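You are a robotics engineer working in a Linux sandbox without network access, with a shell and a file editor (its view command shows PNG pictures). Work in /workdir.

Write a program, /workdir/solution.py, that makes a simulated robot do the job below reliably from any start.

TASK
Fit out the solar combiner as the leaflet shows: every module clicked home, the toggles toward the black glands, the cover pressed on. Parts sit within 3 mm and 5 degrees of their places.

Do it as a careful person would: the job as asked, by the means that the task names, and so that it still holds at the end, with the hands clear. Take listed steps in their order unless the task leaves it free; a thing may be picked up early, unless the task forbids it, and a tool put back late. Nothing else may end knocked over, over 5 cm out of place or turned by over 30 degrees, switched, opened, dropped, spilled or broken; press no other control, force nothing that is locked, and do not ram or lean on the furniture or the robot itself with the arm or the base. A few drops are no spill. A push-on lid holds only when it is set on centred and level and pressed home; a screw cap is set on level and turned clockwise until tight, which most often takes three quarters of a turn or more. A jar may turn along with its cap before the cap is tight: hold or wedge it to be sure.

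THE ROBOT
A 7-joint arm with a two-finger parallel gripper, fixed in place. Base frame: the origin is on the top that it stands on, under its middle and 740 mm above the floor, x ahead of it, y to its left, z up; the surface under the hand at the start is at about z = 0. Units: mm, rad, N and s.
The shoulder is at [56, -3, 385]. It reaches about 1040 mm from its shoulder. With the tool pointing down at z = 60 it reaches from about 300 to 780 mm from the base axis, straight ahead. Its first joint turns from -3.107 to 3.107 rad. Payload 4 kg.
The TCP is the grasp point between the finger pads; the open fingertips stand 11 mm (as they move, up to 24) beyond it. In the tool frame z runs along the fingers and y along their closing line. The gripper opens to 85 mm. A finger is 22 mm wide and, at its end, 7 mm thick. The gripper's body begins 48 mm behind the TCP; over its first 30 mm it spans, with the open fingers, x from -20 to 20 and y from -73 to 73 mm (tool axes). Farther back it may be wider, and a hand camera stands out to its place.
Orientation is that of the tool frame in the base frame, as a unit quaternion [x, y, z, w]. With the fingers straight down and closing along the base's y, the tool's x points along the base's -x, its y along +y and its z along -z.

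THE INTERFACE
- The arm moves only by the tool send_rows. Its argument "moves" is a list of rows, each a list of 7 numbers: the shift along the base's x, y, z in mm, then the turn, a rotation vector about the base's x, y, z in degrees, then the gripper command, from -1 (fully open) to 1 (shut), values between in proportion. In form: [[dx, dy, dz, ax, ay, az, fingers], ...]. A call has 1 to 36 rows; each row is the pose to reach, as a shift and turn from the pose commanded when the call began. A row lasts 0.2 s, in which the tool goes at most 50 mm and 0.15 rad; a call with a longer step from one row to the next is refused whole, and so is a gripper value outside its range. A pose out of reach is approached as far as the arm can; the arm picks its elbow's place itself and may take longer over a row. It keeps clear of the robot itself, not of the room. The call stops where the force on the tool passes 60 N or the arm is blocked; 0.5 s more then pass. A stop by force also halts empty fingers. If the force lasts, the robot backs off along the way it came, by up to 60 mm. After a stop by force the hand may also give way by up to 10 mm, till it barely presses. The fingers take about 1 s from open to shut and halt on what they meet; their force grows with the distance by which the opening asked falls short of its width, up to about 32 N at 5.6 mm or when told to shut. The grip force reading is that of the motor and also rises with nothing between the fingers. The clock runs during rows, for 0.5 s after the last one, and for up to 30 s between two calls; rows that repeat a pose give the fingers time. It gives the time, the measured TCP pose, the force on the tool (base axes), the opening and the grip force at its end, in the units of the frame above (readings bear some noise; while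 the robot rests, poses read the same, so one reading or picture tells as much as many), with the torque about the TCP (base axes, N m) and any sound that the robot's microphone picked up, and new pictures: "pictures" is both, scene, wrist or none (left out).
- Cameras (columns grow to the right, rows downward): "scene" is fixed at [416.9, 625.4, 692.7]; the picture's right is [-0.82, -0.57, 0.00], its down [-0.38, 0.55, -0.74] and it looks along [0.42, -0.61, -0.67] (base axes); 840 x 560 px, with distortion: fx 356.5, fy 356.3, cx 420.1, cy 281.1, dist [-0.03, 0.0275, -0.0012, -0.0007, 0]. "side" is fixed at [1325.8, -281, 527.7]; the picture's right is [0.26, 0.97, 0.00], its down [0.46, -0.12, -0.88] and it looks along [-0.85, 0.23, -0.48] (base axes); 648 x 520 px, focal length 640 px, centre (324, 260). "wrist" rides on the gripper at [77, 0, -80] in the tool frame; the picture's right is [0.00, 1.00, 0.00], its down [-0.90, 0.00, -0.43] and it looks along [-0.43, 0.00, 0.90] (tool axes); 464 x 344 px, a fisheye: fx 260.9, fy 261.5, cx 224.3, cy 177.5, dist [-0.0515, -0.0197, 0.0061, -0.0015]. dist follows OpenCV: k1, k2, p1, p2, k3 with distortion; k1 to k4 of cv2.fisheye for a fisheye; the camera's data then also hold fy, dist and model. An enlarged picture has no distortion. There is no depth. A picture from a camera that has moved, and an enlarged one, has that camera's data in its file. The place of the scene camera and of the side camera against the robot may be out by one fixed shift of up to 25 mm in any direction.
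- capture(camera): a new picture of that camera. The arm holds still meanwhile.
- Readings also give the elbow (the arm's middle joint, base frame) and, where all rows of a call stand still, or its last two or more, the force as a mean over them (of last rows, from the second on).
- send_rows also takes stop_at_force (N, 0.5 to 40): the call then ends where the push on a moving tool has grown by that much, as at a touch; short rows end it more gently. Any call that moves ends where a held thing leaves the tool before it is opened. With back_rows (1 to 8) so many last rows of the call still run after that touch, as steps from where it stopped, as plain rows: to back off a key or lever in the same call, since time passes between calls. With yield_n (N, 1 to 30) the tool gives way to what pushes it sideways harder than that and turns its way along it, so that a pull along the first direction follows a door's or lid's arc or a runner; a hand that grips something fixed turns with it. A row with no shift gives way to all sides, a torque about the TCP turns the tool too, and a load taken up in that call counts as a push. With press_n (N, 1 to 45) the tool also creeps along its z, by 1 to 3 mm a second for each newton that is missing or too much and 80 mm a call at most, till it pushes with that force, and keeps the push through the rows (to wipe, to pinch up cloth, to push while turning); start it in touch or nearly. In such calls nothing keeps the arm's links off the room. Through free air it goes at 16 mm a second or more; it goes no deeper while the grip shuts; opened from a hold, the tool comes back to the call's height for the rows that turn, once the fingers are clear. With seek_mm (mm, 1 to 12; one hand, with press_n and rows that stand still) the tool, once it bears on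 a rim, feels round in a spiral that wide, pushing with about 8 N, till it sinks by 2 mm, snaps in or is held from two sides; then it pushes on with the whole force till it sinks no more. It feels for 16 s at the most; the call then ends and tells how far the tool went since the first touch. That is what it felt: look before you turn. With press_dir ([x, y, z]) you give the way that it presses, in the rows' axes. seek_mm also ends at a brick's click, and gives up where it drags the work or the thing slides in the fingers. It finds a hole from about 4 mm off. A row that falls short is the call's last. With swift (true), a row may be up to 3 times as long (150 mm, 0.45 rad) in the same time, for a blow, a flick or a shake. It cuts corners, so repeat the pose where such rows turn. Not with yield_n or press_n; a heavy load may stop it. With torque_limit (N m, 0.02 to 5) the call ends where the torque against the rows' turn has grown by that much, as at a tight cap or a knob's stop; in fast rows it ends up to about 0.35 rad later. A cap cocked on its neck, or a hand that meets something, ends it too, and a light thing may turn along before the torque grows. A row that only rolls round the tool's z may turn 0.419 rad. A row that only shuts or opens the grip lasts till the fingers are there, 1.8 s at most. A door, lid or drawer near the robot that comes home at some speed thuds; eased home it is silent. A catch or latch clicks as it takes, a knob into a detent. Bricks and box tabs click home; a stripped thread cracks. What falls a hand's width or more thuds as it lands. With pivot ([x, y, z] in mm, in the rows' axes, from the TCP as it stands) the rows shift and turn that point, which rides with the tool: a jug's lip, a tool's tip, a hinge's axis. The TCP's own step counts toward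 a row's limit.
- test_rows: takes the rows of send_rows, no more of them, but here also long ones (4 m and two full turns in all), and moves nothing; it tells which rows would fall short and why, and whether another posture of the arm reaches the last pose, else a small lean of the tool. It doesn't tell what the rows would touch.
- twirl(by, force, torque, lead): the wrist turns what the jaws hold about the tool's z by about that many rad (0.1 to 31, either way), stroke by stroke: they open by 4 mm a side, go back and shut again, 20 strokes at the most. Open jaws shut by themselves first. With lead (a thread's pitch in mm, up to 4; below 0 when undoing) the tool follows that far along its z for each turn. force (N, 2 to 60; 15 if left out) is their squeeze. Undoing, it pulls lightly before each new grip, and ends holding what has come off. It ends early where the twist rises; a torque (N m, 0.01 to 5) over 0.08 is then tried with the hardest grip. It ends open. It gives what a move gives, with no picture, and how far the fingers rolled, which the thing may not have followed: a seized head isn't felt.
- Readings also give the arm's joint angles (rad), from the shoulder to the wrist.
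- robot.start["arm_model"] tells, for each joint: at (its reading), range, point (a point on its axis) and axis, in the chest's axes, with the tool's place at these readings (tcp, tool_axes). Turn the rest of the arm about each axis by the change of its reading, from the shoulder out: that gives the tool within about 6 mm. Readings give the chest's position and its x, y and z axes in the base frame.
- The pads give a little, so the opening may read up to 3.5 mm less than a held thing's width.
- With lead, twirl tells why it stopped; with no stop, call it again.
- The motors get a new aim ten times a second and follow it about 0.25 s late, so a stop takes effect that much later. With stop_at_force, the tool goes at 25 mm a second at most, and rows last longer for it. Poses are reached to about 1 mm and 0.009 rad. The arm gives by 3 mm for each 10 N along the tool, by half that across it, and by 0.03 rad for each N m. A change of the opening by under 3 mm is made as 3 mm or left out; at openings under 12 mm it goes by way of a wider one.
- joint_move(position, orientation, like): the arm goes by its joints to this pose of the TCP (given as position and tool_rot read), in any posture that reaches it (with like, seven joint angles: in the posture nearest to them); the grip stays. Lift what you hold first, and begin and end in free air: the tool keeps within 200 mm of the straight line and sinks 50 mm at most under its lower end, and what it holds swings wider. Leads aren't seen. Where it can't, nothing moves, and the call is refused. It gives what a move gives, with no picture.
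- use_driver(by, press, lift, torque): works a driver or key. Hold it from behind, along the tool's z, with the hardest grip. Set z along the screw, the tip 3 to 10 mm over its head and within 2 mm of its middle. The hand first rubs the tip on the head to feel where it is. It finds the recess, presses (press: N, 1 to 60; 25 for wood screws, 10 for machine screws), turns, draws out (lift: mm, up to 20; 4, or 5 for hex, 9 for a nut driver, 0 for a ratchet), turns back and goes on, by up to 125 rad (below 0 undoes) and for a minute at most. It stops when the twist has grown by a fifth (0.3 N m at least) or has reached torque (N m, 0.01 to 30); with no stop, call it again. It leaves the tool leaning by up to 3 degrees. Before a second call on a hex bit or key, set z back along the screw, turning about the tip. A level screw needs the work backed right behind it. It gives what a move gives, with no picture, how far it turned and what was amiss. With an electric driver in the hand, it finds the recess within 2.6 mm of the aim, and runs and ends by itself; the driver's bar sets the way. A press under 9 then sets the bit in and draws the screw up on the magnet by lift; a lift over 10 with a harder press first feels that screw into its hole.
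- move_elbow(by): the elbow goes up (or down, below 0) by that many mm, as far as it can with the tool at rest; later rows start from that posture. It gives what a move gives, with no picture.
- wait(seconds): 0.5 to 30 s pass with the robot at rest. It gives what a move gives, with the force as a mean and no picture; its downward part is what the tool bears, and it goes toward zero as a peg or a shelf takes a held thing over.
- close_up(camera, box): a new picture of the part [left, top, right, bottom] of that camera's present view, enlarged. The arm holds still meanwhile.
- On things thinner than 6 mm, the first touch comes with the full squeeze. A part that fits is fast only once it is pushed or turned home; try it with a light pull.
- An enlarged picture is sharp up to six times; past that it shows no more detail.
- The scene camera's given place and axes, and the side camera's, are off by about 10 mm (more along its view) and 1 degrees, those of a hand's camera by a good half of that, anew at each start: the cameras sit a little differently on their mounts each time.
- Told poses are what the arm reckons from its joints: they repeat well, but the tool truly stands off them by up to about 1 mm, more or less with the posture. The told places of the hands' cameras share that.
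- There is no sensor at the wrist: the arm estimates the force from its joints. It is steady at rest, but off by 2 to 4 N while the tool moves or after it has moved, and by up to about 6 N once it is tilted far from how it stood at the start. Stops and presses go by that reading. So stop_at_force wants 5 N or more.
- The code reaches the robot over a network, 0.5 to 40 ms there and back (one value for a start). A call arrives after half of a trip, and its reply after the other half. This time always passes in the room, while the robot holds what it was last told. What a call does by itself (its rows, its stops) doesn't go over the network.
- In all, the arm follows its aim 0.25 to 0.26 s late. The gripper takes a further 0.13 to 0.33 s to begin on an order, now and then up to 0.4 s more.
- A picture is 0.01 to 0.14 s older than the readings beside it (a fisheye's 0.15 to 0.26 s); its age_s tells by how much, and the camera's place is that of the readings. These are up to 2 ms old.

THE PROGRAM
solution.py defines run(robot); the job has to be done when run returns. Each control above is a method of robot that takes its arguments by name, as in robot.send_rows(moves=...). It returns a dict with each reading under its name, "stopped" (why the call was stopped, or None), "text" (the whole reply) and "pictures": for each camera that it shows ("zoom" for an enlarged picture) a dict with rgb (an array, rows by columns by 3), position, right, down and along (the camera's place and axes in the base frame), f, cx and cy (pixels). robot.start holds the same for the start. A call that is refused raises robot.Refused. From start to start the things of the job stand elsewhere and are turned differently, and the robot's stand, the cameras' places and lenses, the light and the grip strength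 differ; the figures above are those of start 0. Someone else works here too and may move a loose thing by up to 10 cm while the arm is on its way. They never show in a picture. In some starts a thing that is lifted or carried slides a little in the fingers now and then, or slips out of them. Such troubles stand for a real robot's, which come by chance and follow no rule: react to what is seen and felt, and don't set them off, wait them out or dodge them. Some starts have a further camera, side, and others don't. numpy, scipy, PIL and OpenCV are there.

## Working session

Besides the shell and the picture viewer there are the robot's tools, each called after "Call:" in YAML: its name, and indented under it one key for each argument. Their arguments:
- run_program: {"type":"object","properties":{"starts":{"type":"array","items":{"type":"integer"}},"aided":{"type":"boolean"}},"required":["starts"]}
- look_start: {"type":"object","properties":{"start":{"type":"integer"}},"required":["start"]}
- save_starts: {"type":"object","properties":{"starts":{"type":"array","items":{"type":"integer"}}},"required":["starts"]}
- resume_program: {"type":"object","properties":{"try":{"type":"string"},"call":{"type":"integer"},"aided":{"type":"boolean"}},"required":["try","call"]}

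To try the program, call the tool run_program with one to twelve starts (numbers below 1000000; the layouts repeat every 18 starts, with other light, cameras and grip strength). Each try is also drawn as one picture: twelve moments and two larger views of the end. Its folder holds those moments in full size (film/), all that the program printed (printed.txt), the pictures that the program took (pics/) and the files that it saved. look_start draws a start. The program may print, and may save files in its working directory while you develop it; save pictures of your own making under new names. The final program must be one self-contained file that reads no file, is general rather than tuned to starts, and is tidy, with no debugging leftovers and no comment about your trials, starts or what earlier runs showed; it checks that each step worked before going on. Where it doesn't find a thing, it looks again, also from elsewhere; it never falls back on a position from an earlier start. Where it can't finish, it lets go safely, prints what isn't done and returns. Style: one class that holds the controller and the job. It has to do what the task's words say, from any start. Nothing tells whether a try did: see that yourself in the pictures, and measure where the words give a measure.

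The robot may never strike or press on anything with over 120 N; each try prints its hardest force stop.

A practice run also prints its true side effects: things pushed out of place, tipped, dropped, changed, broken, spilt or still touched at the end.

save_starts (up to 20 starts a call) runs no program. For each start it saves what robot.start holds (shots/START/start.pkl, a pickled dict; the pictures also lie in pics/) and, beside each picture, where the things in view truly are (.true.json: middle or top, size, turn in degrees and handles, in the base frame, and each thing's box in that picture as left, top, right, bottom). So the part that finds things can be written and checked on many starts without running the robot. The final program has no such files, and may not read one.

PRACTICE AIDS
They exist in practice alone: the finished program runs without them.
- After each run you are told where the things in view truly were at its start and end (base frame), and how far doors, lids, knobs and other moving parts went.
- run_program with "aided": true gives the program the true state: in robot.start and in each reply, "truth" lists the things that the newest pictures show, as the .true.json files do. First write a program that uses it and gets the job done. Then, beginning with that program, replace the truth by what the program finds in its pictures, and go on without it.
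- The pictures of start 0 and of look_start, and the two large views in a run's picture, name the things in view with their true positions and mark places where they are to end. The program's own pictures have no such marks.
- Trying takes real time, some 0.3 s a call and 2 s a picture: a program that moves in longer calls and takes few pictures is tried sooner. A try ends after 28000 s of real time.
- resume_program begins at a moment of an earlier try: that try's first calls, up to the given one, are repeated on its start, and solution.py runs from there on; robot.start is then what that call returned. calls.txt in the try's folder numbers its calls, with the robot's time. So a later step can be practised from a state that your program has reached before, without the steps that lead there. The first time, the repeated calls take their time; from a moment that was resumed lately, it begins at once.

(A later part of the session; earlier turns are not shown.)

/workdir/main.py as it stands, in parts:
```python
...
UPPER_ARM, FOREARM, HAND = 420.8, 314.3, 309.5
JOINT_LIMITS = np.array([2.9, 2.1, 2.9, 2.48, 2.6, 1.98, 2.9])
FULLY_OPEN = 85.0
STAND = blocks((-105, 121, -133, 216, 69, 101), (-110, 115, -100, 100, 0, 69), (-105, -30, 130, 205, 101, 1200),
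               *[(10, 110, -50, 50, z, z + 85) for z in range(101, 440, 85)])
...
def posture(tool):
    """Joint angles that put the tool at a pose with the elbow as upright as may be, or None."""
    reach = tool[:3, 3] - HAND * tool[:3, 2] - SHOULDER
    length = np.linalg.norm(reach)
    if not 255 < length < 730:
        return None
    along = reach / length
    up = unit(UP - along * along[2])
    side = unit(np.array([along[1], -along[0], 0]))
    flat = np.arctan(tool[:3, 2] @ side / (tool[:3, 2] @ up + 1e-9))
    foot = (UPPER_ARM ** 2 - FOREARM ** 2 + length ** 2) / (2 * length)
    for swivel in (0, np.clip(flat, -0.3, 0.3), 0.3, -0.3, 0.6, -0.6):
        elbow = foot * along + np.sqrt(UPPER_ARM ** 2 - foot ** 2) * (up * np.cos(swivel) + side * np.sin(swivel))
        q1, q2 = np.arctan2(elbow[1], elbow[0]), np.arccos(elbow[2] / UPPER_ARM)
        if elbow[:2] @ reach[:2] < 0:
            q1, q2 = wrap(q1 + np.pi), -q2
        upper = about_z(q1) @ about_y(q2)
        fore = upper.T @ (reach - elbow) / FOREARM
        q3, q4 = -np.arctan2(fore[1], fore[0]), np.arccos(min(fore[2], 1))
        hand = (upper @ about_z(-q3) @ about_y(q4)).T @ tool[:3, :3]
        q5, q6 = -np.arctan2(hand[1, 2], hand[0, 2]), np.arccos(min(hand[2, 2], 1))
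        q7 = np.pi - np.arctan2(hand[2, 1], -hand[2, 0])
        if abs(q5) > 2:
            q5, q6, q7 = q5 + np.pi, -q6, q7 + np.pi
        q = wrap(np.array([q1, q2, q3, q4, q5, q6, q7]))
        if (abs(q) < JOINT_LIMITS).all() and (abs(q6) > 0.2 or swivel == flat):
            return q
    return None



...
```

View /workdir/start0/pics/000_side.png

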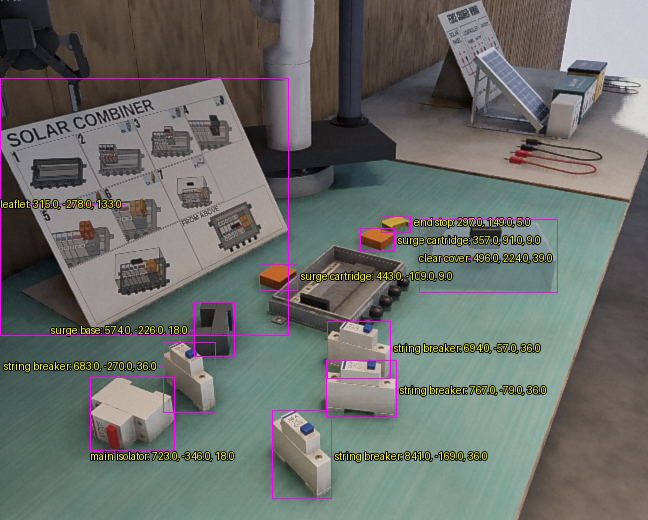

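```bash
cd /workdir && cp main.py main_v6.py && cp -r src src_v6 && python3 - <<'EOF'
p='src/p1.py'; s=open(p).read()
s=s.replace("""JOINT_LIMITS = np.array([2.9, 2.1, 2.9, 2.48, 2.6, 1.98, 2.9])
""","""JOINT_LIMITS = np.array([2.9, 2.1, 2.9, 2.48, 2.6, 1.98, 2.9])
MAST_BEARING = 1.8
""")
s=s.replace('''    """Joint angles that put the tool at a pose with the elbow as upright as may be, or None."""''',
'''    """Joint angles that put the tool at a pose, with the elbow as upright as may be and off the mast; or None."""''')
s=s.replace("""        if (abs(q) < JOINT_LIMITS).all() and (abs(q6) > 0.2 or swivel == flat):""",
"""        if (abs(q) < JOINT_LIMITS).all() and q1 < MAST_BEARING and (abs(q6) > 0.2 or swivel == flat):""")
s=s.replace("    return None\n\n\n\ndef steered","    return None\n\n\ndef steered")
if not s.endswith('\n\n'): s+='\n'
open(p,'w').write(s)
EOF
./build.sh; cat build.sh; grep -n -B3 -- '^# -----' main.py | head -60; awk 'length>120' main.py; python3 -m pyflakes main.py 2>&1 | head; time python3 mock.py 1 0.15 2>&1 | tail -22
```

```text
#!/bin/sh
cat src/p[0-9].py > main.py
21-UP = np.array([0.0, 0.0, 1.0])
22-
23-
24:# ---------------------------------------------------------------- poses
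--
83-    return np.degrees(np.arctan2(vector[1], vector[0]))
84-
85-
86:# ---------------------------------------------------------------- shapes
--
214-    return min(limit, np.where(size > 0.01, gaps / np.maximum(size, 0.01), -np.inf).max(1).min())
215-
216-
217:# ---------------------------------------------------------------- the robot
--
301-    return [steered(q, [x, y, max(z, level)]) for k, (q, (x, y, z)) in stops if 0 < k < count - 1 or z < level - 5]
302-
303-
304:# ---------------------------------------------------------------- pictures
--
814-    return parts
815-
816-
817:# ---------------------------------------------------------------- parts that lie any old way
--
938-                found.append(part)
939-    return max(found, key=lambda part: part.merit, default=None)
940-
941:# ---------------------------------------------------------------- grips
--
1145-    levers = np.array([links(q + 1e-3 * step)[2][:3, 3] - tip for step in np.eye(7)])
1146-    return 0.83 * levers.T @ levers + 0.28 * np.eye(3)
1147-
1148:# ---------------------------------------------------------------- the job
python3.13: No module named pyflakes
0 10 ok B B B BuB IlIuI SlSuS ClCuC CuC ElEuE V   2
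1 10 ok B B B B IuI SuS C~lCuC CuC~lCuC ElEuE VuV   2
2 10 ok B B B BuB I~bIuI~fI~rIrIuI~bIuI S~uSuS CuC CuC ElEuE V   3
3 10 ok B~bB B B BbB~rBuB~uB~uB IuI S~lSlS~fSuS C~uC ClCuC ElEuE V   3
4 10 ok B B B BuB I~fIuI SlSuS ClCuC~uC CuC EuE VuV   3
5 10 ok B B B BuB IuI SlSuS ClClCuC CuC EuE VuV   2
6 10 ok B~fB~fB~uB B BuB BuB IuI SuS CuC CuC VuVuElE~uE V   3
7 10 ok B~rB B~bBuB~fBbBuB B~uB BuB~rBuB IuI SuS ClCuC CuC EuE V   3
8 10 ok B~fB B BuB BuB IuI SuS~oS~oSlSuS~fS~oSrS~uS C~uC CuC~fCuC EuE V   3
9 10 ok B B B BuB IlIuI SuS CuC C~uC EuE~uE V   2
10 10 ok B B~rB BuB BuB IuI SlSuS CuC CuC ElEuE~lEuE V   3
11 10 ok B~uB B B BuB IuI S~fSuS C~fCuC CfCuC~lCuC VuElEuE~uE V   3
12 10 ok B B BuB BuB~lBuB IuI S~oS~oSlSuS~fSuS ClClCuC CuC ElEuE V   4
13 10 ok B B B B~fBuB IlIuI SuS CuC CuC E~lEuE V   2
14 10 ok B B BuB B~fBuB I~uI S~fSuS C~uC~lC~uC CuC EuE V   2
15 10 ok B~fB B B~rBuB BuB IuI SuS~lSuS ClCuC~oCuC C~lClCuC ElEuE V   8
16 10 ok B B B BuB IuI SuS C~fClCfCuC C~fCuC ElEuE V   3
17 10 ok B B BuB BuB IlI~rIuI~fI~lIuI~uI SlSuS C~lCuC ClCuC ElEuE~oElEuE V   4
real	0m52.954s
user	0m53.017s
sys	0m0.056s
```

```bash
cd /workdir && echo >> src/p2.py && echo >> src/p3.py && tail -c 60 src/p4.py | cat -A | tail -3; head -2 src/p5.py; ./build.sh; grep -n -B3 -- '# -------' main.py | tail -32; cp main.py solution.py; python3 -c "import solution"; sed -n 304,940p main.py | sed -n 115,640p
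```

```text
f part in self.loose and part.marked:$
                break$
    # ------------------------------------------------------------ planning

941-
942:# ---------------------------------------------------------------- grips
--
1147-    return 0.83 * levers.T @ levers + 0.28 * np.eye(3)
1148-
1149-
1150:# ---------------------------------------------------------------- the job
--
1195-        self.clicked = False
1196-        self.fixed = placed(STAND, np.eye(4))
1197-
1198:    # ------------------------------------------------------------ moving
--
1310-        for q in stops:
1311-            self.leg(q)
1312-
1313:    # ------------------------------------------------------------ looking
--
1483-            part.inspected = True
1484-            if part in self.loose and part.marked:
1485-                break
1486:    # ------------------------------------------------------------ planning
--
1604-            self.inspect(parts[0])
1605-        raise Trouble(f'no way to take the {parts[0].kind} as it lay', tries=2)
1606-
1607:    # ------------------------------------------------------------ handling
--
1795-            self.move(self.aim @ shift(z=-STANDOFF), stop_at_force=20)
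1796-            self.rise()
1797-
1798:    # ------------------------------------------------------------ the steps

def match(view, votes, kind, rests, point, span, step, yaws, ring=0):
    """Tries a part at every place within span of a point; gives (score, pose) for each rest and yaw, best first."""
    radius = 0.62 * np.linalg.norm(opaque(kind)[:, 1].max(0) - opaque(kind)[:, 0].min(0)) + ring + 8
    names = {MAP_OF.get(colour, colour) for colour in COLOURS[kind] if colour != 'glass'} | {'table'}
    top, maps = from_above(view, {name: votes[name] for name in names}, point, span + radius, step)
    size, margin = [next_fast_len(int(top.size[0]), real=True)] * 2, int(span / step)
    spectra = {name: rfft2(value, size) for name, value in maps.items()}
    stamp = SimpleNamespace(pose=top.pose, f=top.f, centre=top.centre - margin, size=top.size - 2 * margin)
    found = []
    for rest in rests:
        level = point[2] if kind == 'cover' else height(kind, rest)
        centre = ground(top, top.size // 2, level)[0]
        for yaw in yaws:
            masks = paint(stamp, kind, resting(kind, rest, yaw, centre))
            layers = [(MAP_OF.get(name, name), mask, SMALL_MARKS.get(name, 1.0)) for name, mask in masks.items()]
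            if ring:
                body = np.any(list(masks.values()), axis=0).astype(np.uint8)
                layers.append(('table', cv2.dilate(body, np.ones((3, 3)), iterations=round(ring / step)) > body, 2.0))
            score = irfft2(sum(spectra[name] * rfft2(np.float32(weight) * mask, size).conj()
                               for name, mask, weight in layers), size)
            _, best, _, peak = cv2.minMaxLoc(score[:2 * margin + 1, :2 * margin + 1])
            spot = ground(top, top.size // 2 + np.array(peak) - margin, level)[0]
            found.append((best * step ** 2, resting(kind, rest, yaw, spot)))
    return sorted(found, key=lambda item: -item[0])


@lru_cache(maxsize=None)
def edges(kind):
    """A part's edges in short pieces: middles, half vectors, the two face normals, rounding, worth."""
    parts, pieces = BLOCKS[kind], []
    for (low, high), colour in zip(parts, COLOURS[kind]):
        step, worth = 14 if kind == 'box' or colour == 'glass' else 6, 0.1 if colour == 'glass' else 1.0
        for axis, ends in itertools.product(range(3), itertools.product((-1, 1), repeat=2)):
            length = high[axis] - low[axis]
            if length < 3 or colour == 'gland':
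                continue
            along, first, second = np.roll(np.eye(3), -axis, axis=0) * [[1], [ends[0]], [ends[1]]]
            count = int(np.ceil(length / step))
            for k in range(count):
                point = (low + high) / 2 + (high - low) * ((first + second) / 2 + along * ((k + 0.5) / count - 0.5))
                probes = point + 0.04 * np.array([first + second, first - second, second - first])
                filled = inside(probes, parts)
                if not filled.any() or (filled[0] and filled.sum() == 2):
                    rounding = 0 if filled.any() else ROUNDING.get(colour, 0.8)
                    pieces.append((point, along * length / count / 2, first, second, rounding, worth))
    return [np.array(column) for column in zip(*pieces)]


def hidden(points, eye, parts):
    """Which points are screened from the eye by the blocks, all in one frame."""
    ray = eye - points
    ray = np.where(abs(ray) < 1e-9, 1e-9, ray)[:, None]
    first, second = (parts[:, 0] + 0.02 - points[:, None]) / ray, (parts[:, 1] - 0.02 - points[:, None]) / ray
    enter, leave = np.minimum(first, second).max(2), np.maximum(first, second).min(2)
    return ((enter < leave) & (leave > 1e-4) & (enter < 1)).any(1)


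def unscreened(view, points, others, border=2):
    """Which points are in the picture and not behind its screens or the other things."""
    pixels = project(view, points)
    seen = (pixels > border).all(1) & (pixels < view.size - 1 - border).all(1)
    for parts, place in [*view.screens, *others]:
        seen[seen] = ~hidden(apply(inv(place), points[seen]), apply(inv(place), view.pose[:3, 3]), parts)
    return seen


def trace(view, kind, pose, reach, others):
    """For each visible piece of edge, the picture's contrast across it, out to reach on both sides."""
    points, halves, first, second, rounding, worth = edges(kind)
    eye = apply(inv(pose), view.pose[:3, 3])
    world = apply(pose, points)
    pixels = project(view, world)
    run = project(view, apply(pose, points + halves)) - pixels
    seen = unscreened(view, world, [(opaque(kind), pose), *others], border=6) & (np.linalg.norm(run, axis=1) > 1.2)
    if seen.sum() < 8:
        return None
    points, halves, first, second, rounding, run = (
        column[seen] for column in (points, halves, first, second, rounding, run))
    normal = unit(np.cross(halves, points - eye))
    a, b = (normal * first).sum(1, keepdims=True), (normal * second).sum(1, keepdims=True)
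    inward = np.where(a * b > 0, normal * np.sign(a + b) - first - second, -0.29 * (first + second))
    points = points + inward * rounding[:, None]
    pixels, across = project(view, apply(pose, points)), unit(run[:, ::-1] * [-1, 1])
    grain = apply(inv(view.pose) @ pose, points)[:, 2] / view.f
    count = int(2 * max(1.5, reach / np.median(grain))) + 2
    grid = (pixels[:, None, None] + across[:, None, None] * np.arange(-count - 1, count + 2)[:, None, None] / 2
            + run[:, None, None] * np.linspace(-0.75, 0.75, 7)[:, None])
    samples = cv2.remap(view.image, grid.reshape(len(pixels), -1, 2).astype(np.float32), None, cv2.INTER_LINEAR,
                        borderMode=cv2.BORDER_REPLICATE).reshape(len(pixels), -1, 7, 3).mean(2)
    return SimpleNamespace(points=points, pixels=pixels, across=across, grain=grain, worth=worth[seen],
                           steps=np.arange(-count, count + 1) / 2,
                           contrast=np.linalg.norm(samples[:, 2:] - samples[:, :-2], axis=2))


def sweep(view, kind, pose, spread, others, axes):
    """Tries a grid of poses within the spread; gives the one with most contrast on its edges, and the grid's step."""
    pivot = frame(axes, apply(pose, middle(kind)))
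    lever = np.linalg.norm(edges(kind)[0] - middle(kind), axis=1).max()
    seen = trace(view, kind, pose, 1.5 * (np.linalg.norm(spread[:3]) + lever * np.radians(max(spread[3:]))), others)
    if seen is None:
        return pose, 1.0
    moves = [pivot @ twist(unit_step) @ inv(pivot) @ pose for unit_step in np.eye(6)]
    shifted = np.array([project(view, apply(moved, seen.points)) for moved in moves])
    slopes = ((shifted - seen.pixels) * seen.across).sum(2)
    extent = 1.3 * np.array(spread) * np.sqrt((slopes ** 2).mean(1))
    step = 1.0
    while np.prod(2 * (extent // step) + 1) > 8000:
        step *= 1.15
    grid = np.stack(np.meshgrid(*[np.arange(-n, n + 1) * 1.3 * s * step / max(e, 1e-9)
                                  for n, s, e in zip(extent // step, spread, extent)]), axis=-1).reshape(-1, 6)
    profile = np.sqrt(np.minimum(seen.contrast, 25))
    profile = cv2.GaussianBlur(cv2.dilate(profile, np.ones((1, int(1.5 * step) | 1))), (0, 0), step, sigmaY=0.01)
    index = np.clip(np.rint(2 * grid @ slopes).astype(int) + len(seen.steps) // 2, 0, len(seen.steps) - 1)
    score = profile[np.arange(len(profile)), index].mean(1) - 0.02 * ((grid / spread) ** 2).sum(1)
    return pivot @ twist(grid[score.argmax()]) @ inv(pivot) @ pose, step * np.median(seen.grain)


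def sightings(view, kind, pose, reach, others):
    """Rows for the visible pieces of edge: the point, the plane in which the view shows it, strength, noise, worth."""
    seen = trace(view, kind, pose, reach, others)
    if seen is None:
        return np.zeros((0, 10))
    contrast, steps = seen.contrast, seen.steps[1:-1]
    peaks = (contrast[:, 1:-1] >= contrast[:, 2:]) & (contrast[:, 1:-1] > contrast[:, :-2])
    best = (np.sqrt(contrast[:, 1:-1]) * peaks * np.exp(-(steps / steps[-1]) ** 2)).argmax(1)
    before, peak, after = (contrast[np.arange(len(best)), best + k] for k in range(3))
    offset = steps[best] + 0.25 * np.clip((before - after) / np.minimum(before - 2 * peak + after, -1e-6), -1, 1)
    found = (seen.pixels + seen.across * offset[:, None] - view.centre) / view.f
    planes = unit(np.c_[seen.across, -(seen.across * found).sum(1)]) @ view.pose[:3, :3].T
    return np.c_[seen.points, planes, planes @ view.pose[:3, 3], ramp(peak, 1.0, 10) * peaks.any(1),
                 0.12 + 0.4 * seen.grain, seen.worth]


def refine(views, kind, pose, expected, spread, others, axes, reaches):
    """Draws a part's edges onto the nearest ones in the views; gives the pose and how well they lie there (0 to 1)."""
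    scale = np.r_[1, 1, 1, [np.pi / 180] * 3]
    firmness = 1 / (np.array(spread) * scale) ** 2
    for reach in reaches:
        rows = np.concatenate([sightings(view, kind, pose, reach, others) for view in views])
        if len(rows) == 0:
            return pose, 0.0
        points, planes, (levels, strength, noise, worth) = rows[:, :3], rows[:, 3:6], rows[:, 6:].T
        for _ in range(3):
            world, pivot = apply(pose, points), apply(pose, middle(kind))
            miss = (world * planes).sum(1) - levels
            weight = strength / (1 + (miss / np.maximum(noise, reach / 3)) ** 2) / (3 * noise) ** 2
            slopes = np.c_[planes @ axes, np.cross(world - pivot, planes) @ axes]
            drift = np.r_[(pivot - apply(expected, middle(kind))) @ axes,
                          rotvec(pose[:3, :3] @ expected[:3, :3].T) @ axes] * scale
            change = -np.linalg.solve(slopes.T * weight @ slopes + np.diag(firmness),
                                      slopes.T @ (weight * miss) + firmness * drift)
            pose = frame(axes, pivot) @ twist(change / scale) @ inv(frame(axes, pivot)) @ pose
    return pose, np.average(np.exp(-0.5 * (miss / (1.5 * noise)) ** 2) * np.sqrt(strength), weights=worth)


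def fit(view, kind, expected, spread, others=(), axes=np.eye(3)):
    """The pose at which a part's edges lie on those in the view, and how well they do (0 to 1).

    Spread is how far that may well be from the expected pose, along and about the axes (mm, degrees).
    """
    pose, step = sweep(view, kind, expected, spread, others, axes)
    return refine([view], kind, pose, expected, spread, others, axes, (2.0 * step + 0.5, 1.2 * step + 0.4, 0.8, 0.6))


def box_in(view, point, span, yaws):
    """The box's pose in one view, and how well its edges agree."""
    _, guess = match(view, gains(view), 'box', ['upright'], point, span, 2.5, yaws, ring=12)[0]
    pose, _ = fit(view, 'box', guess, (6, 6, 9, 0.6, 0.6, 2))
    return fit(view, 'box', pose, (2, 2, 4, 1, 1, 1))


def right_way_round(view, box):
    """How much better the pose fits than its half turn, by the label strip, the black stop and the glands."""
    def rating(pose):
        masks = paint(view, 'box', pose)
        label, stop = (np.log(view.image[masks[name]] + 8).mean() for name in ('label', 'black'))
        return label - stop - colour_maps(view)['table'][masks['gland']].mean()
    return rating(box) - rating(box @ turn(z=180))


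def calibrate(views, poses):
    """The wrist camera's true seat on its mount and the box's pose, from the box as each view shows it."""
    level = shift(*poses[0][:2, 3]) @ turn(z=heading(poses[0][:3, 0]))
    marks = corners(blocks((-70, 70, -45, 45, 5, 30)))[0]
    best = np.zeros(12)
    for spread in (2.5, 1.5, None):
        relative = [inv(view.pose) @ pose for view, pose in zip(views, poses)]

        def misses(x):
            gaps = [apply(view.told @ twist(x[:6]) @ seen, marks) - apply(level @ twist(x[6:]), marks)
                    for view, seen in zip(views, relative)]
            return np.r_[np.ravel(gaps) / 1.2, x / [8, 8, 8, 1, 1, 1, 30, 30, 0.05, 0.1, 0.1, 3]]

        best = least_squares(misses, best, loss='soft_l1').x
        mount, box = twist(best[:6]), level @ twist(best[6:])
        for view in views:
            view.pose = view.told @ mount
        if spread:
            poses = [fit(view, 'box', box, (spread, spread, spread, 0.4, 0.4, 0.4))[0] for view in views]
    return mount, box


def solid(part):
    """A part as a screen: its opaque blocks and its pose."""
    return opaque(part.kind), part.pose


def bulk(part):
    return placed(BLOCKS[part.kind], part.pose)


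def covering(view, screens):
    covered = np.zeros(view.size[::-1], np.uint8)
    for parts, pose in screens:
        outline(view, parts, pose, covered)
    return covered


def in_sight(view, kind, pose, others):
    """The share of a part's corners that are in the picture and not behind something else."""
    return unscreened(view, apply(pose, corners(opaque(kind)).reshape(-1, 3)), others).mean()


def examine(view, kind, pose, others, lenient=False, yaw_spread=4):
    """Fits a part near a pose and rates it; unless lenient, a toggle or window that fails to show rules it out."""
    pose, merit = fit(view, kind, pose, (3, 3, 1.0, 0.2, 0.2, yaw_spread), others)
    factor, marked = colour_rating(view, kind, pose, others, lenient)
    return Part(kind, pose, merit * factor * (0.85 if rest_of(pose) in ('front', 'back', 'over') else 1.0), marked)


@lru_cache(maxsize=None)
def skin(kind):
    """Points spread over a part's faces, clear of their edges: places, normals times area, and colours."""
    found = []
    for (low, high), colour in zip(BLOCKS[kind], COLOURS[kind]):
        counts = np.ceil((high - low) / (2.5 if colour in MARKS else 7))
        ticks = [np.linspace(a + 1.3, b - 1.3, int(n)) for a, b, n in zip(low, high, counts)]
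        for axis, side in itertools.product(range(3), (-1, 1)):
            face = [[(low, high)[side > 0][k]] if k == axis else ticks[k] for k in range(3)]
< truncated lines 277-299 >
...          if area[own].sum() > 22 * max(1, grain ** 2):
                marked = bool(share(colour, own) > 0.25)
                factor *= 1.15 if marked else 0.8 * lenient
        elif area[own].sum() < 120:
            factor = 0
        elif colour == 'handle':
            around = shown & ~own & (abs(points - (0, 0, 63)) < (38, 20, 1)).all(1)
            contrast = share('dark', own) - (0 if lenient or not around.any() else share('dark', around))
            factor *= 1.25 * ramp(contrast, 0.3, 0.65)
        else:
            hue = share(MAP_OF.get(colour, colour) if lenient else colour, own)
            factor *= ramp(1 - share('table', own), 0.3, 0.7) * (0.75 + 0.25 * ramp(hue, 0.1, 0.6))
    return float(factor), marked


def thickest(view, patch):
    """The pixel deepest inside a patch, and that depth in mm."""
    depth = cv2.distanceTransform(np.pad(patch.astype(np.uint8), 1), cv2.DIST_L2, 3)[1:-1, 1:-1]
    _, radius, _, pixel = cv2.minMaxLoc(depth)
    return pixel, radius * apply(inv(view.pose), ground(view, pixel, 20)[0])[2] / view.f


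def table_in(view):
    """The part of the picture that shows the table and what is on it."""
    table = cv2.morphologyEx((colour_maps(view)['table'] > 0.7).astype(np.uint8), cv2.MORPH_OPEN, np.ones((11, 11)))
    count, labels, stats, _ = cv2.connectedComponentsWithStats(table)
    if count > 1:
        large = 1 + np.flatnonzero(stats[1:, cv2.CC_STAT_AREA] > 0.2 * stats[1:, cv2.CC_STAT_AREA].max())
        table = np.isin(labels, large).astype(np.uint8)
        cv2.fillConvexPoly(table, cv2.convexHull(cv2.findNonZero(table)), 1)
    return table


def candidates(view, votes, kinds, pixel):
    """The likeliest ways for a part of these kinds to make the patch of colour round a pixel."""
    for kind in kinds:
        level, span, ring = (70, 24, 6) if kind == 'cover' else (25, 40, 0)
        guesses = match(view, votes, kind, RESTS_TO_TRY[kind], ground(view, pixel, level)[0], span, 2.0,
                        range(0, 180, 6) if kind == 'cover' else range(0, 360, 12), ring)
        taken = []
        for score, pose in guesses:
            if score < max(300, 0.65 * guesses[0][0]):
                break
            same_rest = [other for other in taken if other[2, :3] @ pose[2, :3] > 0.9]
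            if len(same_rest) < 4 and all(np.sum(pose[:3, :3] * other[:3, :3]) < 2.85 for other in same_rest):
                taken.append(pose)
                yield kind, pose


def recheck(view, part, others):
    """A part fitted anew; where its toggle or window does not show, also in the ways that give the same outline."""
    best = own = examine(view, part.kind, part.pose, others, lenient=part.marked or part.astray)
    centre = shift(*middle(part.kind))
    for twin in () if own.marked else LOOKALIKES.get(part.kind, ()):
        pose = own.pose @ centre @ twin @ inv(centre)
        rival = examine(view, part.kind, shift(z=lowest(part.kind, own.pose) - lowest(part.kind, pose)) @ pose, others)
        if rival.merit > best.merit + 0.05 and (rival.marked or not part.marked):
            best = rival
    own.marked |= part.marked
    return best


def in_place(view, part, others):
    """Whether the view shows a part at its pose, with its toggle or window where that should be."""
    seen = examine(view, part.kind, part.pose, others, lenient=True)
    return seen.merit > 0.48 and near(seen.pose, part.pose, 2.8, 4.5) and (seen.marked or part.kind not in LOOKALIKES)


def framing(parts):
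    """The middle and the radius of a picture of these parts."""
    points = np.concatenate([apply(part.pose, corners(BLOCKS[part.kind])) for part in parts]).reshape(-1, 3)
    centre = (points.min(0) + points.max(0)) / 2
    return centre, np.clip(np.linalg.norm(points - centre, axis=1).max() + 25, 80, 130)


def clash(first, second):
    """Whether two parts take up the same room; the cover is hollow, so another part may lie under it."""
    return clearance(*(placed(COVER_SHELL, part.pose) if part.kind == 'cover' != other.kind else bulk(part)
                       for part, other in ((first, second), (second, first)))) < -3


def settle(parts, new):
    """The parts with a new one among them, unless a better match already takes up its room."""
    rivals = [part for part in parts if clash(part, new)]
    if any(rival.merit >= new.merit + 0.15 * new.inspected for rival in rivals):
        return parts
    return [part for part in parts if part not in rivals] + [new]


def scan(view, known, standing, suspect=None):
    """The loose parts as they are now: known ones checked against the view, and new ones found in it."""
    parts, doubtful = [], []
    for k, part in enumerate(known):
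        others, sure = standing + [solid(other) for other in parts + known[k + 1:]], True
        if in_sight(view, part.kind, part.pose, others) >= 0.85:
            seen = recheck(view, part, others)
            sure = part is not suspect and seen.merit > np.clip(part.merit - 0.2, GOOD_MATCH, SURE_MATCH)
            if seen.merit < FAIR_MATCH:
                continue
            part.pose, part.merit, part.marked = seen.pose, seen.merit, seen.marked
        (parts if sure else doubtful).append(part)
    votes = gains(view)
    furniture = np.concatenate([placed(*screen) for screen in standing])
    off_table = 1 - table_in(view)
    for colour, kinds in KINDS_BY_COLOUR.items():
        tried = off_table.copy()
        for _ in range(7):
            others = standing + [solid(part) for part in parts]
            covered = covering(view, view.screens + others)
            patch = cv2.morphologyEx((votes[colour] > 0.2).astype(np.uint8), cv2.MORPH_CLOSE, np.ones((3, 3)))
            pixel, depth = thickest(view, patch > cv2.dilate(tried | covered, np.ones((3, 3))))
            if depth < 4.5:
                break
            free = {name: value * (covered == 0) for name, value in votes.items()}
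            options = [examine(view, kind, pose, others, yaw_spread=7)
                       for kind, pose in candidates(view, free, kinds, pixel)
                       if clearance(placed(BLOCKS[kind], pose), furniture) > -5
                       and in_sight(view, kind, pose, others) >= 0.5]
            best = max(options, key=lambda part: part.merit, default=None)
            best = best and recheck(view, best, others)
            if best and best.merit > GOOD_MATCH and in_sight(view, best.kind, best.pose, others) >= 0.85:
                parts = settle(parts, best)
            if best not in parts:
                spot = ground(view, pixel, 20)[0]
                view.riddles.append((depth, spot))
                cv2.circle(tried, pixel, int(35 * view.f / np.linalg.norm(spot - view.pose[:3, 3])), 1, -1)
    for part in doubtful:
        for other in [other for other in parts if other.kind == part.kind and other not in known]:
            for pose in alike(other.kind, other.pose):
                if near(pose, part.pose, 4, 8):
                    parts.remove(other)
                    if other.merit > part.merit:
                        part.pose, part.merit = pose, other.merit
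        parts = settle(parts, part)
    return parts


# ---------------------------------------------------------------- parts that lie any old way

def strokes(view, known):
    """The straight edges in a view that the known things do not account for, as rays through their two ends."""
    red, green, blue = cv2.split(view.image)
    found = [cv2.createLineSegmentDetector(quant=1.0).detect(shade.astype(np.uint8))[0]
             for shade in (green, 128 + (red - blue) / 2)]
    lines = np.concatenate([np.zeros((0, 2, 2)), *(each.reshape(-1, 2, 2) for each in found if each is not None)])
    explained, screens = covering(view, view.screens), [solid(part) for part in known]
    for part in known:
        points, halves = edges(part.kind)[:2]
        ends = apply(part.pose, np.stack([points - halves, points + halves], axis=1))
        pixels = project(view, ends[unscreened(view, ends.mean(1), screens)])
        cv2.polylines(explained, np.rint(pixels).astype(np.int32), False, 1, 3)
    column, row = np.clip(np.rint(np.linspace(lines[:, 0], lines[:, 1], 9)), 0, view.size - 1).astype(int).T
    lines = lines[(explained[row, column].mean(1) < 0.7) & (np.linalg.norm(lines[:, 1] - lines[:, 0], axis=1) > 10)]
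    return unit(np.dstack([(lines - view.centre) / view.f, np.ones((len(lines), 2))]) @ view.pose[:3, :3].T)


def rods(views, known):
    """The edges in space on which the strokes of three or more views agree: their ends, and how sure they are."""
    each = [strokes(view, known) for view in views]
    owner = np.repeat(np.arange(len(views)), [len(rays) for rays in each])
    rays, eyes = np.concatenate(each), np.array([view.pose[:3, 3] for view in views])[owner]
    planes, runs = unit(np.cross(rays[:, 0], rays[:, 1])), rays[:, 1] - rays[:, 0]
    levels, found, weights = (eyes * planes).sum(1), [], []
    for ray, eye, plane, own in zip(rays, eyes, planes, owner):
        ends = eye + ((levels - planes @ eye)[:, None] / (planes @ ray.T + 1e-12))[..., None] * ray
        along = np.einsum('nek,nk->ne', unit(ends - eyes[:, None] + 1e-9), runs) / (runs ** 2).sum(1)[:, None]
        shared = np.ptp(np.clip(along, -0.5, 0.5), axis=1) / np.maximum(np.ptp(along, axis=1), 1)
        mates = (owner != own) & (shared > 0.35) & (abs(ends[..., 2] - 65) < 70).all(1) & (abs(planes @ plane) < 0.995)
        agree = np.maximum(1 - (abs(ends[mates] @ planes[mates].T - levels[mates]).max(1) / 1.2) ** 2, 0)
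        support = sum(agree[:, owner[mates] == k].max(1, initial=0) for k in range(len(views)))
        if support.max(initial=0) > 1.5:
            found.append(ends[mates][support.argmax()])
            weights.append(support.max() - 1)
    return np.reshape(found, (-1, 2, 3)), np.array(weights)


def trihedra(ends, weights):
    """Frames, best first, along whose axes many rods nearby run; each with a table of those rods and axes."""
    runs, middles = unit(ends[:, 1] - ends[:, 0]), ends.mean(1)
    weights = weights * np.linalg.norm(ends[:, 1] - ends[:, 0], axis=1)
    close = np.linalg.norm(middles[:, None] - middles, axis=2) < 70
    found, taken = [], []
    for i, j in np.argwhere(np.triu(close & (abs(runs @ runs.T) < 0.12))):
        normal = unit(np.cross(runs[i], runs[j]))
        axes = np.c_[runs[i], np.cross(normal, runs[i]), normal]
        for _ in range(2):
            cosines = runs @ axes
            shares = cosines * (abs(cosines) > 0.994) * (weights * close[i] * close[j])[:, None]
            left, _, right = np.linalg.svd(runs.T @ shares + 1e-3 * axes)
            axes = left @ right
        found.append((np.sort(abs(shares).sum(0))[:2].sum(), frame(axes, (middles[i] + middles[j]) / 2), shares != 0))
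    for _, pose, members in sorted(found, key=lambda item: -item[0]):
        steps = (inv(other) @ pose for other in taken)
        if not any(np.linalg.norm(step[:3, 3]) < 35 and abs(step[:3, :3]).max(0).min() > 0.995 for step in steps):
            taken.append(pose)
            yield pose, members


@lru_cache(maxsize=None)
def core(kind):
    """The middle of a part's largest opaque block, and the colour map in which it shows."""
    k = np.argmax(np.prod(BLOCKS[kind][:, 1] - BLOCKS[kind][:, 0], axis=1) * (COLOURS[kind] != 'glass'))
    return BLOCKS[kind][k].mean(0), MAP_OF.get(COLOURS[kind][k], 'case')


def any_poses(kind, ends, weights, eyes):
    """Poses of a part, however it may lean, that bring its edges onto the rods; best first."""
    (points, halves), anchor, found = edges(kind)[:2], core(kind)[0], []
    for pose, members in itertools.islice(trihedra(ends, weights), 25):
        local = apply(inv(pose), ends)
        beads, axis, weight = map(np.array, zip(*[
            (bead, axis, weights[k]) for k, axis in np.argwhere(members)
            for bead in np.linspace(*local[k], 2 + int(np.ptp(local[k, :, axis]) / 3))]))
        for axes in QUARTER_TURNS:
            if kind == 'cover' and pose[2, :3] @ axes[:, 2] < 0.6:
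                continue
            seen_from = apply(inv(pose @ frame(axes)), eyes) + anchor
            shown = np.mean([~hidden(points, eye, opaque(kind)) for eye in seen_from], axis=0)
            i, j = np.nonzero((axis[:, None] == abs(halves @ axes.T).argmax(1)) & (shown > 0.3))
            cells = np.rint((beads[i] - (points[j] - anchor) @ axes.T) / 2 + 32).astype(int)
            worth = weight[i] * np.sqrt(shown[j]) * abs(halves[j]).max(1) * ((cells >= 0) & (cells < 64)).all(1)
            votes = np.bincount(np.clip(cells, 0, 63) @ [4096, 64, 1], worth, 64 ** 3).astype(np.float32)
            votes = uniform_filter(votes.reshape(64, 64, 64), 3)
            for _ in range(3):
                peak = np.array(np.unravel_index(votes.argmax(), votes.shape))
                found.append((votes.max(), pose @ frame(axes, 2 * (peak - 32)) @ shift(*-anchor)))
                votes[tuple(slice(max(k - 2, 0), k + 3) for k in peak)] = 0
    return [pose for _, pose in sorted(found, key=lambda item: -item[0])]


def weigh(views, kind, pose, others):
    """A part fitted to all the views at once, and rated."""
    pose, merit = refine(views, kind, pose, pose, (4, 4, 4, 5, 5, 5), others, np.eye(3), (3.5, 2, 1.2, 0.7))
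    ratings = [colour_rating(view, kind, pose, others, lenient=True)
               for view in views if in_sight(view, kind, pose, others) > 0.2]
    factor, marked = np.mean(ratings, axis=0) if len(ratings) > len(views) / 2 else (0, 0)
    return Part(kind, pose, merit * factor * (1.1 if marked else 1), bool(marked), inspected=True)


def locate(views, kind, fixed, loose, guess):
    """The best match for a part that may lie any way on or against the fixed and the loose things; or None."""
    known, (anchor, colour) = fixed + loose, core(kind)
    others = [solid(part) for part in known]
    firm, around = (np.concatenate([TABLE, *map(bulk, parts)]) for parts in (fixed, known))
    poses = [guess, *any_poses(kind, *rods(views, known), [view.pose[:3, 3] for view in views])]
    cores = np.array([apply(pose, anchor) for pose in poses])
    votes, tried, found = np.zeros(len(poses)), [], []
    for view in views:
        seen = unscreened(view, cores, others)
        column, row = np.rint(project(view, cores[seen])).astype(int).T
        votes[seen] += colour_maps(view)[colour][row, column] - 0.6
    for pose in itertools.compress(poses, votes > 0):
        if (len(tried) < 60 and not any(near(twin, other, 4, 8) for twin in alike(kind, pose) for other in tried)
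                and clearance(placed(opaque(kind), pose), firm) > -5
                and clearance(placed(BLOCKS[kind], pose), around) < 6):
            tried.append(pose)
            part = weigh(views, kind, pose, others)
            if part.merit > GOOD_MATCH and clearance(placed(opaque(kind), part.pose), firm) > -3:
                found.append(part)
    return max(found, key=lambda part: part.merit, default=None)
```

Call:
run_program:
  starts: [400,401,402,403,404,405]

```text
start 400: the program ran to its end; ended at 1412 s after 927 calls; force stops 0; side effects: none; picture: runs/060_start400/film.png
truly, at the start (base frame, mm): string breaker middle [671.0, -144.0, 36.0], turned 130.0 degrees; string breaker middle [627.0, -257.0, 36.0], turned 124.0 degrees; string breaker middle [734.0, -149.0, 36.0], turned 132.0 degrees; string breaker middle [738.0, -383.0, 36.0], turned 165.0 degrees; main isolator middle [547.0, -365.0, 18.0], turned 63.0 degrees; surge base middle [830.0, -234.0, 18.0], turned 12.0 degrees; surge cartridge middle [530.0, -19.0, 9.0], turned -103.0 degrees; surge cartridge middle [425.0, -264.0, 9.0], turned 162.0 degrees; end stop middle [440.0, 71.0, 5.0], turned 163.0 degrees; clear cover middle [285.0, -66.0, 39.0], turned 100.0 degrees
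truly, at the end (base frame, mm): string breaker middle [547.0, -201.0, 43.0], turned 135.0 degrees; string breaker middle [535.0, -188.0, 43.0], turned 135.0 degrees; string breaker middle [560.0, -213.0, 43.0], turned 135.0 degrees; string breaker middle [522.0, -175.0, 43.0], turned 135.0 degrees; main isolator middle [503.0, -156.0, 43.0], turned 135.0 degrees; surge base middle [477.0, -131.0, 30.0], turned 135.0 degrees; surge cartridge middle [484.0, -137.0, 51.0], turned 135.0 degrees; surge cartridge middle [470.0, -124.0, 51.0], turned -45.0 degrees; end stop middle [461.0, -114.0, 24.0], turned 135.0 degrees; clear cover middle [513.0, -166.0, 65.0], turned 135.0 degrees; leaflet middle [243.0, -407.0, 133.0], turned 140.0 degrees
Trouble: the breaker has moved in the fingers.
Trouble: the hand did not get through (stopped in row 3: the held thing left the tool; the commanded pose is now the measured one).
Trouble: the cartridge did not get down to the table.
Trouble: the arm did not get there (the held thing left the tool; the commanded pose is now the measured one).
Trouble: the cartridge has moved in the fingers.
Trouble: the arm did not get there (the held thing left the tool; the commanded pose is now the measured one).
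Trouble: the hand did not get through (stopped in row 3: the held thing left the tool; the commanded pose is now the measured one).
Trouble: the cartridge has moved in the fingers.
All parts have clicked home and the cover is on.

start 401: the program ran to its end; ended at 1508 s after 988 calls; force stops 0; side effects: none; picture: runs/060_start401/film.png
truly, at the start (base frame, mm): string breaker middle [640.0, -126.0, 36.0], turned 145.0 degrees; string breaker middle [638.0, -325.0, 36.0], turned 132.0 degrees; string breaker middle [695.0, -345.0, 36.0], turned 151.0 degrees; string breaker middle [713.0, -403.0, 36.0], turned 137.0 degrees; main isolator middle [527.0, -452.0, 18.0], turned -73.0 degrees; surge base middle [770.0, -506.0, 18.0], turned -96.0 degrees; surge cartridge middle [311.0, 80.0, 9.0], turned 11.0 degrees; surge cartridge middle [384.0, 3.0, 9.0], turned 40.0 degrees; end stop middle [554.0, 14.0, 5.0], turned -100.0 degrees; clear cover middle [257.0, -127.0, 39.0], turned 110.0 degrees
truly, at the end (base frame, mm): string breaker middle [525.0, -249.0, 43.0], turned 135.0 degrees; string breaker middle [499.0, -223.0, 43.0], turned 135.0 degrees; string breaker middle [512.0, -236.0, 43.0], turned 135.0 degrees; string breaker middle [487.0, -211.0, 43.0], turned 135.0 degrees; main isolator middle [467.0, -192.0, 43.0], turned 135.0 degrees; surge base middle [442.0, -166.0, 30.0], turned 135.0 degrees; surge cartridge middle [448.0, -173.0, 51.0], turned 135.0 degrees; surge cartridge middle [435.0, -160.0, 51.0], turned 135.0 degrees; end stop middle [426.0, -150.0, 24.0], turned 135.0 degrees; clear cover middle [477.0, -201.0, 65.0], turned 135.0 degrees; leaflet middle [297.0, -537.0, 133.0], turned 142.0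 degrees
Trouble: the breaker has moved in the fingers.
Trouble: the isolator is not where it was.
Trouble: the hand did not get through (stopped in row 2: the held thing left the tool; the commanded pose is now the measured one).
Trouble: the cartridge is not where it was.
Trouble: the arm did not get there (the held thing left the tool; the commanded pose is now the measured one).
Trouble: the cartridge has moved in the fingers.
Trouble: the arm did not get there (the held thing left the tool; the commanded pose is now the measured one).
All parts have clicked home and the cover is on.

start 402: the program ran to its end; ended at 1342 s after 851 calls; force stops 0; side effects: none; picture: runs/060_start402/film.png
truly, at the start (base frame, mm): string breaker middle [321.0, 310.0, 36.0], turned 110.0 degrees; string breaker middle [196.0, 301.0, 36.0], turned 107.0 degrees; string breaker middle [263.0, 246.0, 36.0], turned 75.0 degrees; string breaker middle [246.0, 185.0, 36.0], turned 93.0 degrees; main isolator middle [-1.0, 471.0, 18.0], turned -71.0 degrees; surge base middle [103.0, 353.0, 18.0], turned -160.0 degrees; surge cartridge middle [362.0, 587.0, 9.0], turned -41.0 degrees; surge cartridge middle [363.0, 435.0, 9.0], turned 167.0 degrees; end stop middle [244.0, 780.0, 5.0], turned -15.0 degrees; clear cover middle [80.0, 744.0, 39.0], turned 56.0 degrees; leaflet middle [-198.0, 471.0, 133.0], turned 90.0 degrees
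truly, at the end (base frame, mm): string breaker middle [195.0, 439.0, 43.0], turned 90.0 degrees; string breaker middle [195.0, 421.0, 43.0], turned 90.0 degrees; string breaker middle [195.0, 403.0, 43.0], turned 90.0 degrees; string breaker middle [195.0, 457.0, 43.0], turned 90.0 degrees; main isolator middle [195.0, 484.0, 43.0], turned 90.0 degrees; surge base middle [195.0, 520.0, 30.0], turned 90.0 degrees; surge cartridge middle [195.0, 511.0, 51.0], turned -90.0 degrees; surge cartridge middle [195.0, 528.0, 51.0], turned -90.0 degrees; end stop middle [195.0, 543.0, 24.0], turned 90.0 degrees; clear cover middle [195.0, 470.0, 65.0], turned -90.0 degrees; leaflet middle [-198.0, 471.0, 133.0], turned 90.0 degrees
Trouble: the breaker has moved in the fingers.
Trouble: the surge base is not where it was.
Trouble: the arm did not get there (the held thing left the tool; the commanded pose is now the measured one).
Trouble: the arm did not get there (the held thing left the tool; the commanded pose is now the measured one).
Trouble: the arm did not get there (the held thing left the tool; the commanded pose is now the measured one).
All parts have clicked home and the cover is on.

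start 403: the program ran to its end; ended at 1348 s after 817 calls; force stops 0; side effects: none; picture: runs/060_start403/film.png
truly, at the start (base frame, mm): string breaker middle [720.0, -26.0, 36.0], turned 145.0 degrees; string breaker middle [740.0, -103.0, 36.0], turned 162.0 degrees; string breaker middle [860.0, -172.0, 36.0], turned 98.0 degrees; string breaker middle [908.0, -251.0, 36.0], turned 103.0 degrees; main isolator middle [720.0, -301.0, 18.0], turned 33.0 degrees; surge base middle [655.0, -415.0, 18.0], turned -86.0 degrees; surge cartridge middle [434.0, 148.0, 9.0], turned -24.0 degrees; surge cartridge middle [520.0, 214.0, 9.0], turned 31.0 degrees; end stop middle [642.0, 122.0, 5.0], turned 137.0 degrees; clear cover middle [347.0, 63.0, 39.0], turned 132.0 degrees; leaflet middle [316.0, -271.0, 133.0], turned 150.0 degrees
truly, at the end (base frame, mm): string breaker middle [631.0, -143.0, 43.0], turned 135.0 degrees; string breaker middle [618.0, -130.0, 43.0], turned 135.0 degrees; string breaker middle [593.0, -105.0, 43.0], turned 135.0 degrees; string breaker middle [605.0, -117.0, 43.0], turned 135.0 degrees; main isolator middle [573.0, -86.0, 43.0], turned 135.0 degrees; surge base middle [548.0, -60.0, 30.0], turned 135.0 degrees; surge cartridge middle [542.0, -54.0, 51.0], turned -45.0 degrees; surge cartridge middle [555.0, -67.0, 51.0], turned 135.0 degrees; end stop middle [532.0, -44.0, 24.0], turned 135.0 degrees; clear cover middle [583.0, -95.0, 65.0], turned 135.0 degrees; leaflet middle [316.0, -271.0, 133.0], turned 150.0 degrees
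Trouble: the fingers did not close on the cartridge as they should.
Trouble: the cartridge is not where it was.
Trouble: the cartridge is not where it was.
All parts have clicked home and the cover is on.

start 404: the program ran to its end; ended at 1210 s after 769 calls; force stops 0; side effects: none; picture: runs/060_start404/film.png
truly, at the start (base frame, mm): string breaker middle [655.0, -186.0, 36.0], turned 126.0 degrees; string breaker middle [586.0, -275.0, 36.0], turned 171.0 degrees; string breaker middle [689.0, -242.0, 36.0], turned 141.0 degrees; string breaker middle [793.0, -257.0, 36.0], turned 131.0 degrees; main isolator middle [804.0, -377.0, 18.0], turned 135.0 degrees; surge base middle [549.0, -373.0, 18.0], turned 133.0 degrees; surge cartridge middle [398.0, 17.0, 9.0], turned 37.0 degrees; surge cartridge middle [413.0, -281.0, 9.0], turned -7.0 degrees; end stop middle [283.0, 181.0, 5.0], turned -65.0 degrees; clear cover middle [293.0, -148.0, 39.0], turned 128.0 degrees
truly, at the end (base frame, mm): string breaker middle [525.0, -178.0, 43.0], turned 135.0 degrees; string breaker middle [512.0, -165.0, 43.0], turned 135.0 degrees; string breaker middle [499.0, -153.0, 43.0], turned 135.0 degrees; string breaker middle [486.0, -140.0, 43.0], turned 135.0 degrees; main isolator middle [467.0, -121.0, 43.0], turned 135.0 degrees; surge base middle [442.0, -95.0, 30.0], turned -45.0 degrees; surge cartridge middle [436.0, -89.0, 51.0], turned 135.0 degrees; surge cartridge middle [448.0, -102.0, 50.0], turned -45.0 degrees; end stop middle [426.0, -79.0, 24.0], turned -45.0 degrees; clear cover middle [477.0, -131.0, 65.0], turned 135.0 degrees; leaflet middle [168.0, -369.0, 133.0], turned 136.0 degrees
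Trouble: the isolator is not where it was.
All parts have clicked home and the cover is on.

start 405: the program ran to its end; ended at 1138 s after 702 calls; force stops 0; side effects: none; picture: runs/060_start405/film.png
truly, at the start (base frame, mm): string breaker middle [616.0, 214.0, 36.0], turned -159.0 degrees; string breaker middle [671.0, 216.0, 36.0], turned -176.0 degrees; string breaker middle [760.0, 165.0, 36.0], turned 157.0 degrees; string breaker middle [825.0, 355.0, 36.0], turned -152.0 degrees; main isolator middle [872.0, 126.0, 18.0], turned -51.0 degrees; surge base middle [699.0, 396.0, 18.0], turned 75.0 degrees; surge cartridge middle [283.0, 364.0, 9.0], turned 137.0 degrees; surge cartridge middle [593.0, 389.0, 9.0], turned -5.0 degrees; end stop middle [508.0, 413.0, 5.0], turned 89.0 degrees; clear cover middle [261.0, 174.0, 39.0], turned -174.0 degrees
truly, at the end (base frame, mm): string breaker middle [547.0, 245.0, 43.0], turned 180.0 degrees; string breaker middle [511.0, 245.0, 43.0], turned 180.0 degrees; string breaker middle [529.0, 245.0, 43.0], turned 180.0 degrees; string breaker middle [493.0, 245.0, 43.0], turned 180.0 degrees; main isolator middle [466.0, 245.0, 43.0], turned -180.0 degrees; surge base middle [430.0, 245.0, 30.0], turned -180.0 degrees; surge cartridge middle [422.0, 245.0, 51.0], turned 180.0 degrees; surge cartridge middle [439.0, 245.0, 51.0], turned 179.0 degrees; end stop middle [407.0, 245.0, 24.0], turned 180.0 degrees; clear cover middle [480.0, 245.0, 65.0], turned 180.0 degrees; leaflet middle [505.0, -83.0, 133.0], turned 172.0 degrees
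All parts have clicked home and the cover is on.
```

View /workdir/runs/060_start402/film.png

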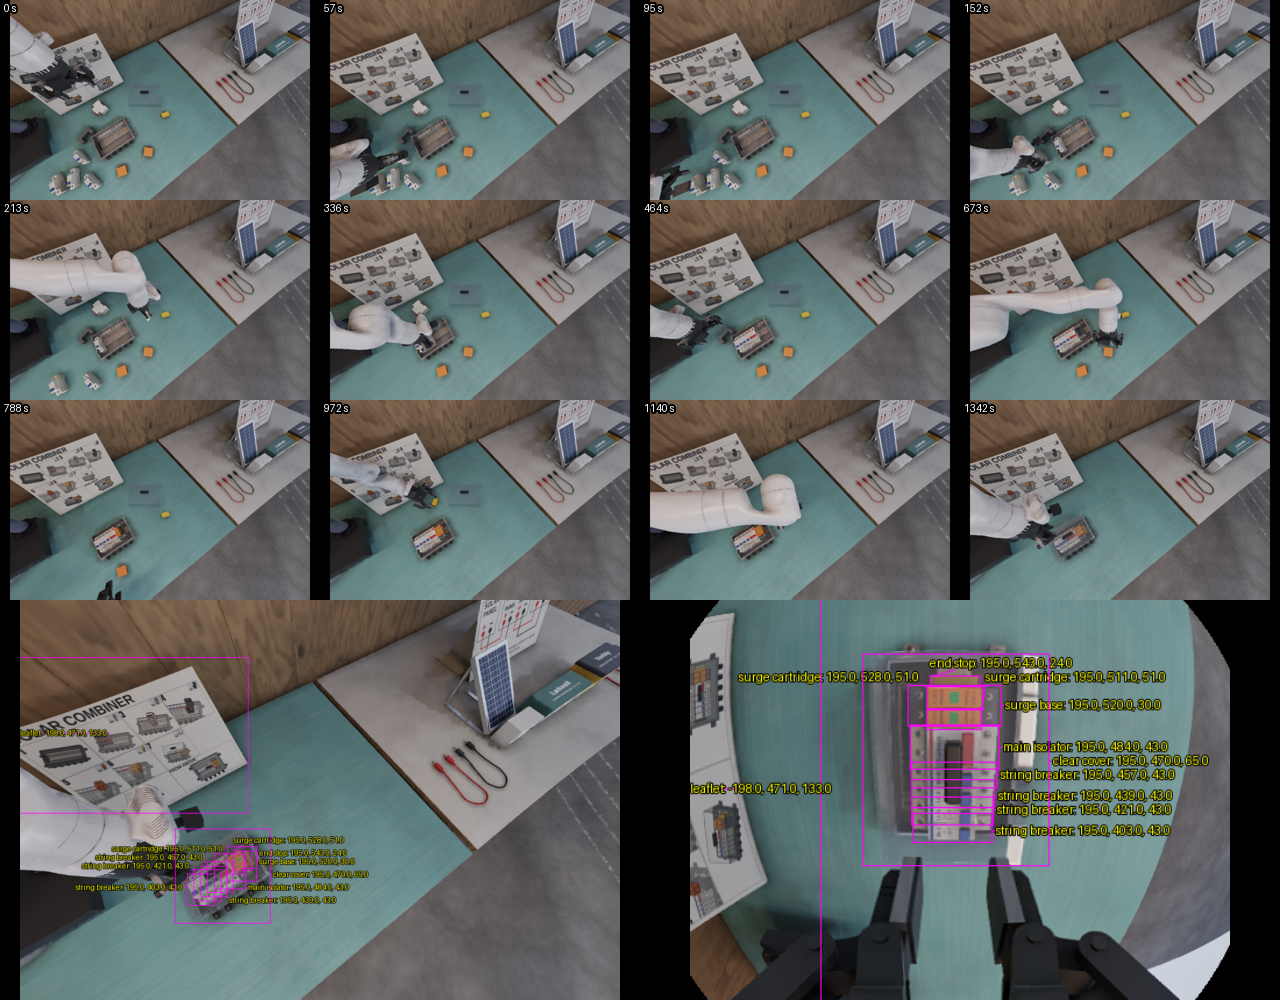

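```bash
cd /workdir; cat runs/060_start403/printed.txt; grep -c . runs/060_start403/calls.txt; python3 - <<'EOF'
import ast,re
src=open('/workdir/main.py').read()
t=ast.parse(src)
names=[]
for n in t.body:
    if isinstance(n,(ast.FunctionDef,ast.ClassDef)):
        names.append(n.name)
        if isinstance(n,ast.ClassDef): names+=[m.name for m in n.body if isinstance(m,ast.FunctionDef)]
    elif isinstance(n,ast.Assign):
        names+=[x.id for tg in n.targets for x in ast.walk(tg) if isinstance(x,ast.Name)]
    elif isinstance(n,(ast.Import,ast.ImportFrom)):
        names+=[a.asname or a.name for a in n.names]
print('used once only:',[n for n in names if len(re.findall(r'\b'+n+r'\b',src))<2])
print([l for l in src.splitlines() if '#' in l and '-----' not in l])
print([l.strip() for l in src.splitlines() if 'print(' in l or 'open(' in l or 'truth' in l])
EOF
```

```text
Trouble: the fingers did not close on the cartridge as they should.
Trouble: the cartridge is not where it was.
Trouble: the cartridge is not where it was.
All parts have clicked home and the cover is on.
817
used once only: []
['# The grip in which a part is pushed home: where the fingertips end, and the width between them.', '# Other places to grip a part: the axis of closing, the middle, the width and the lowest z for the fingers.']
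["print(f'Trouble: {trouble}.')", 'print(f"Not fitted: {\', \'.join(left)}." if left else \'All parts have clicked home and the cover is on.\')']
```

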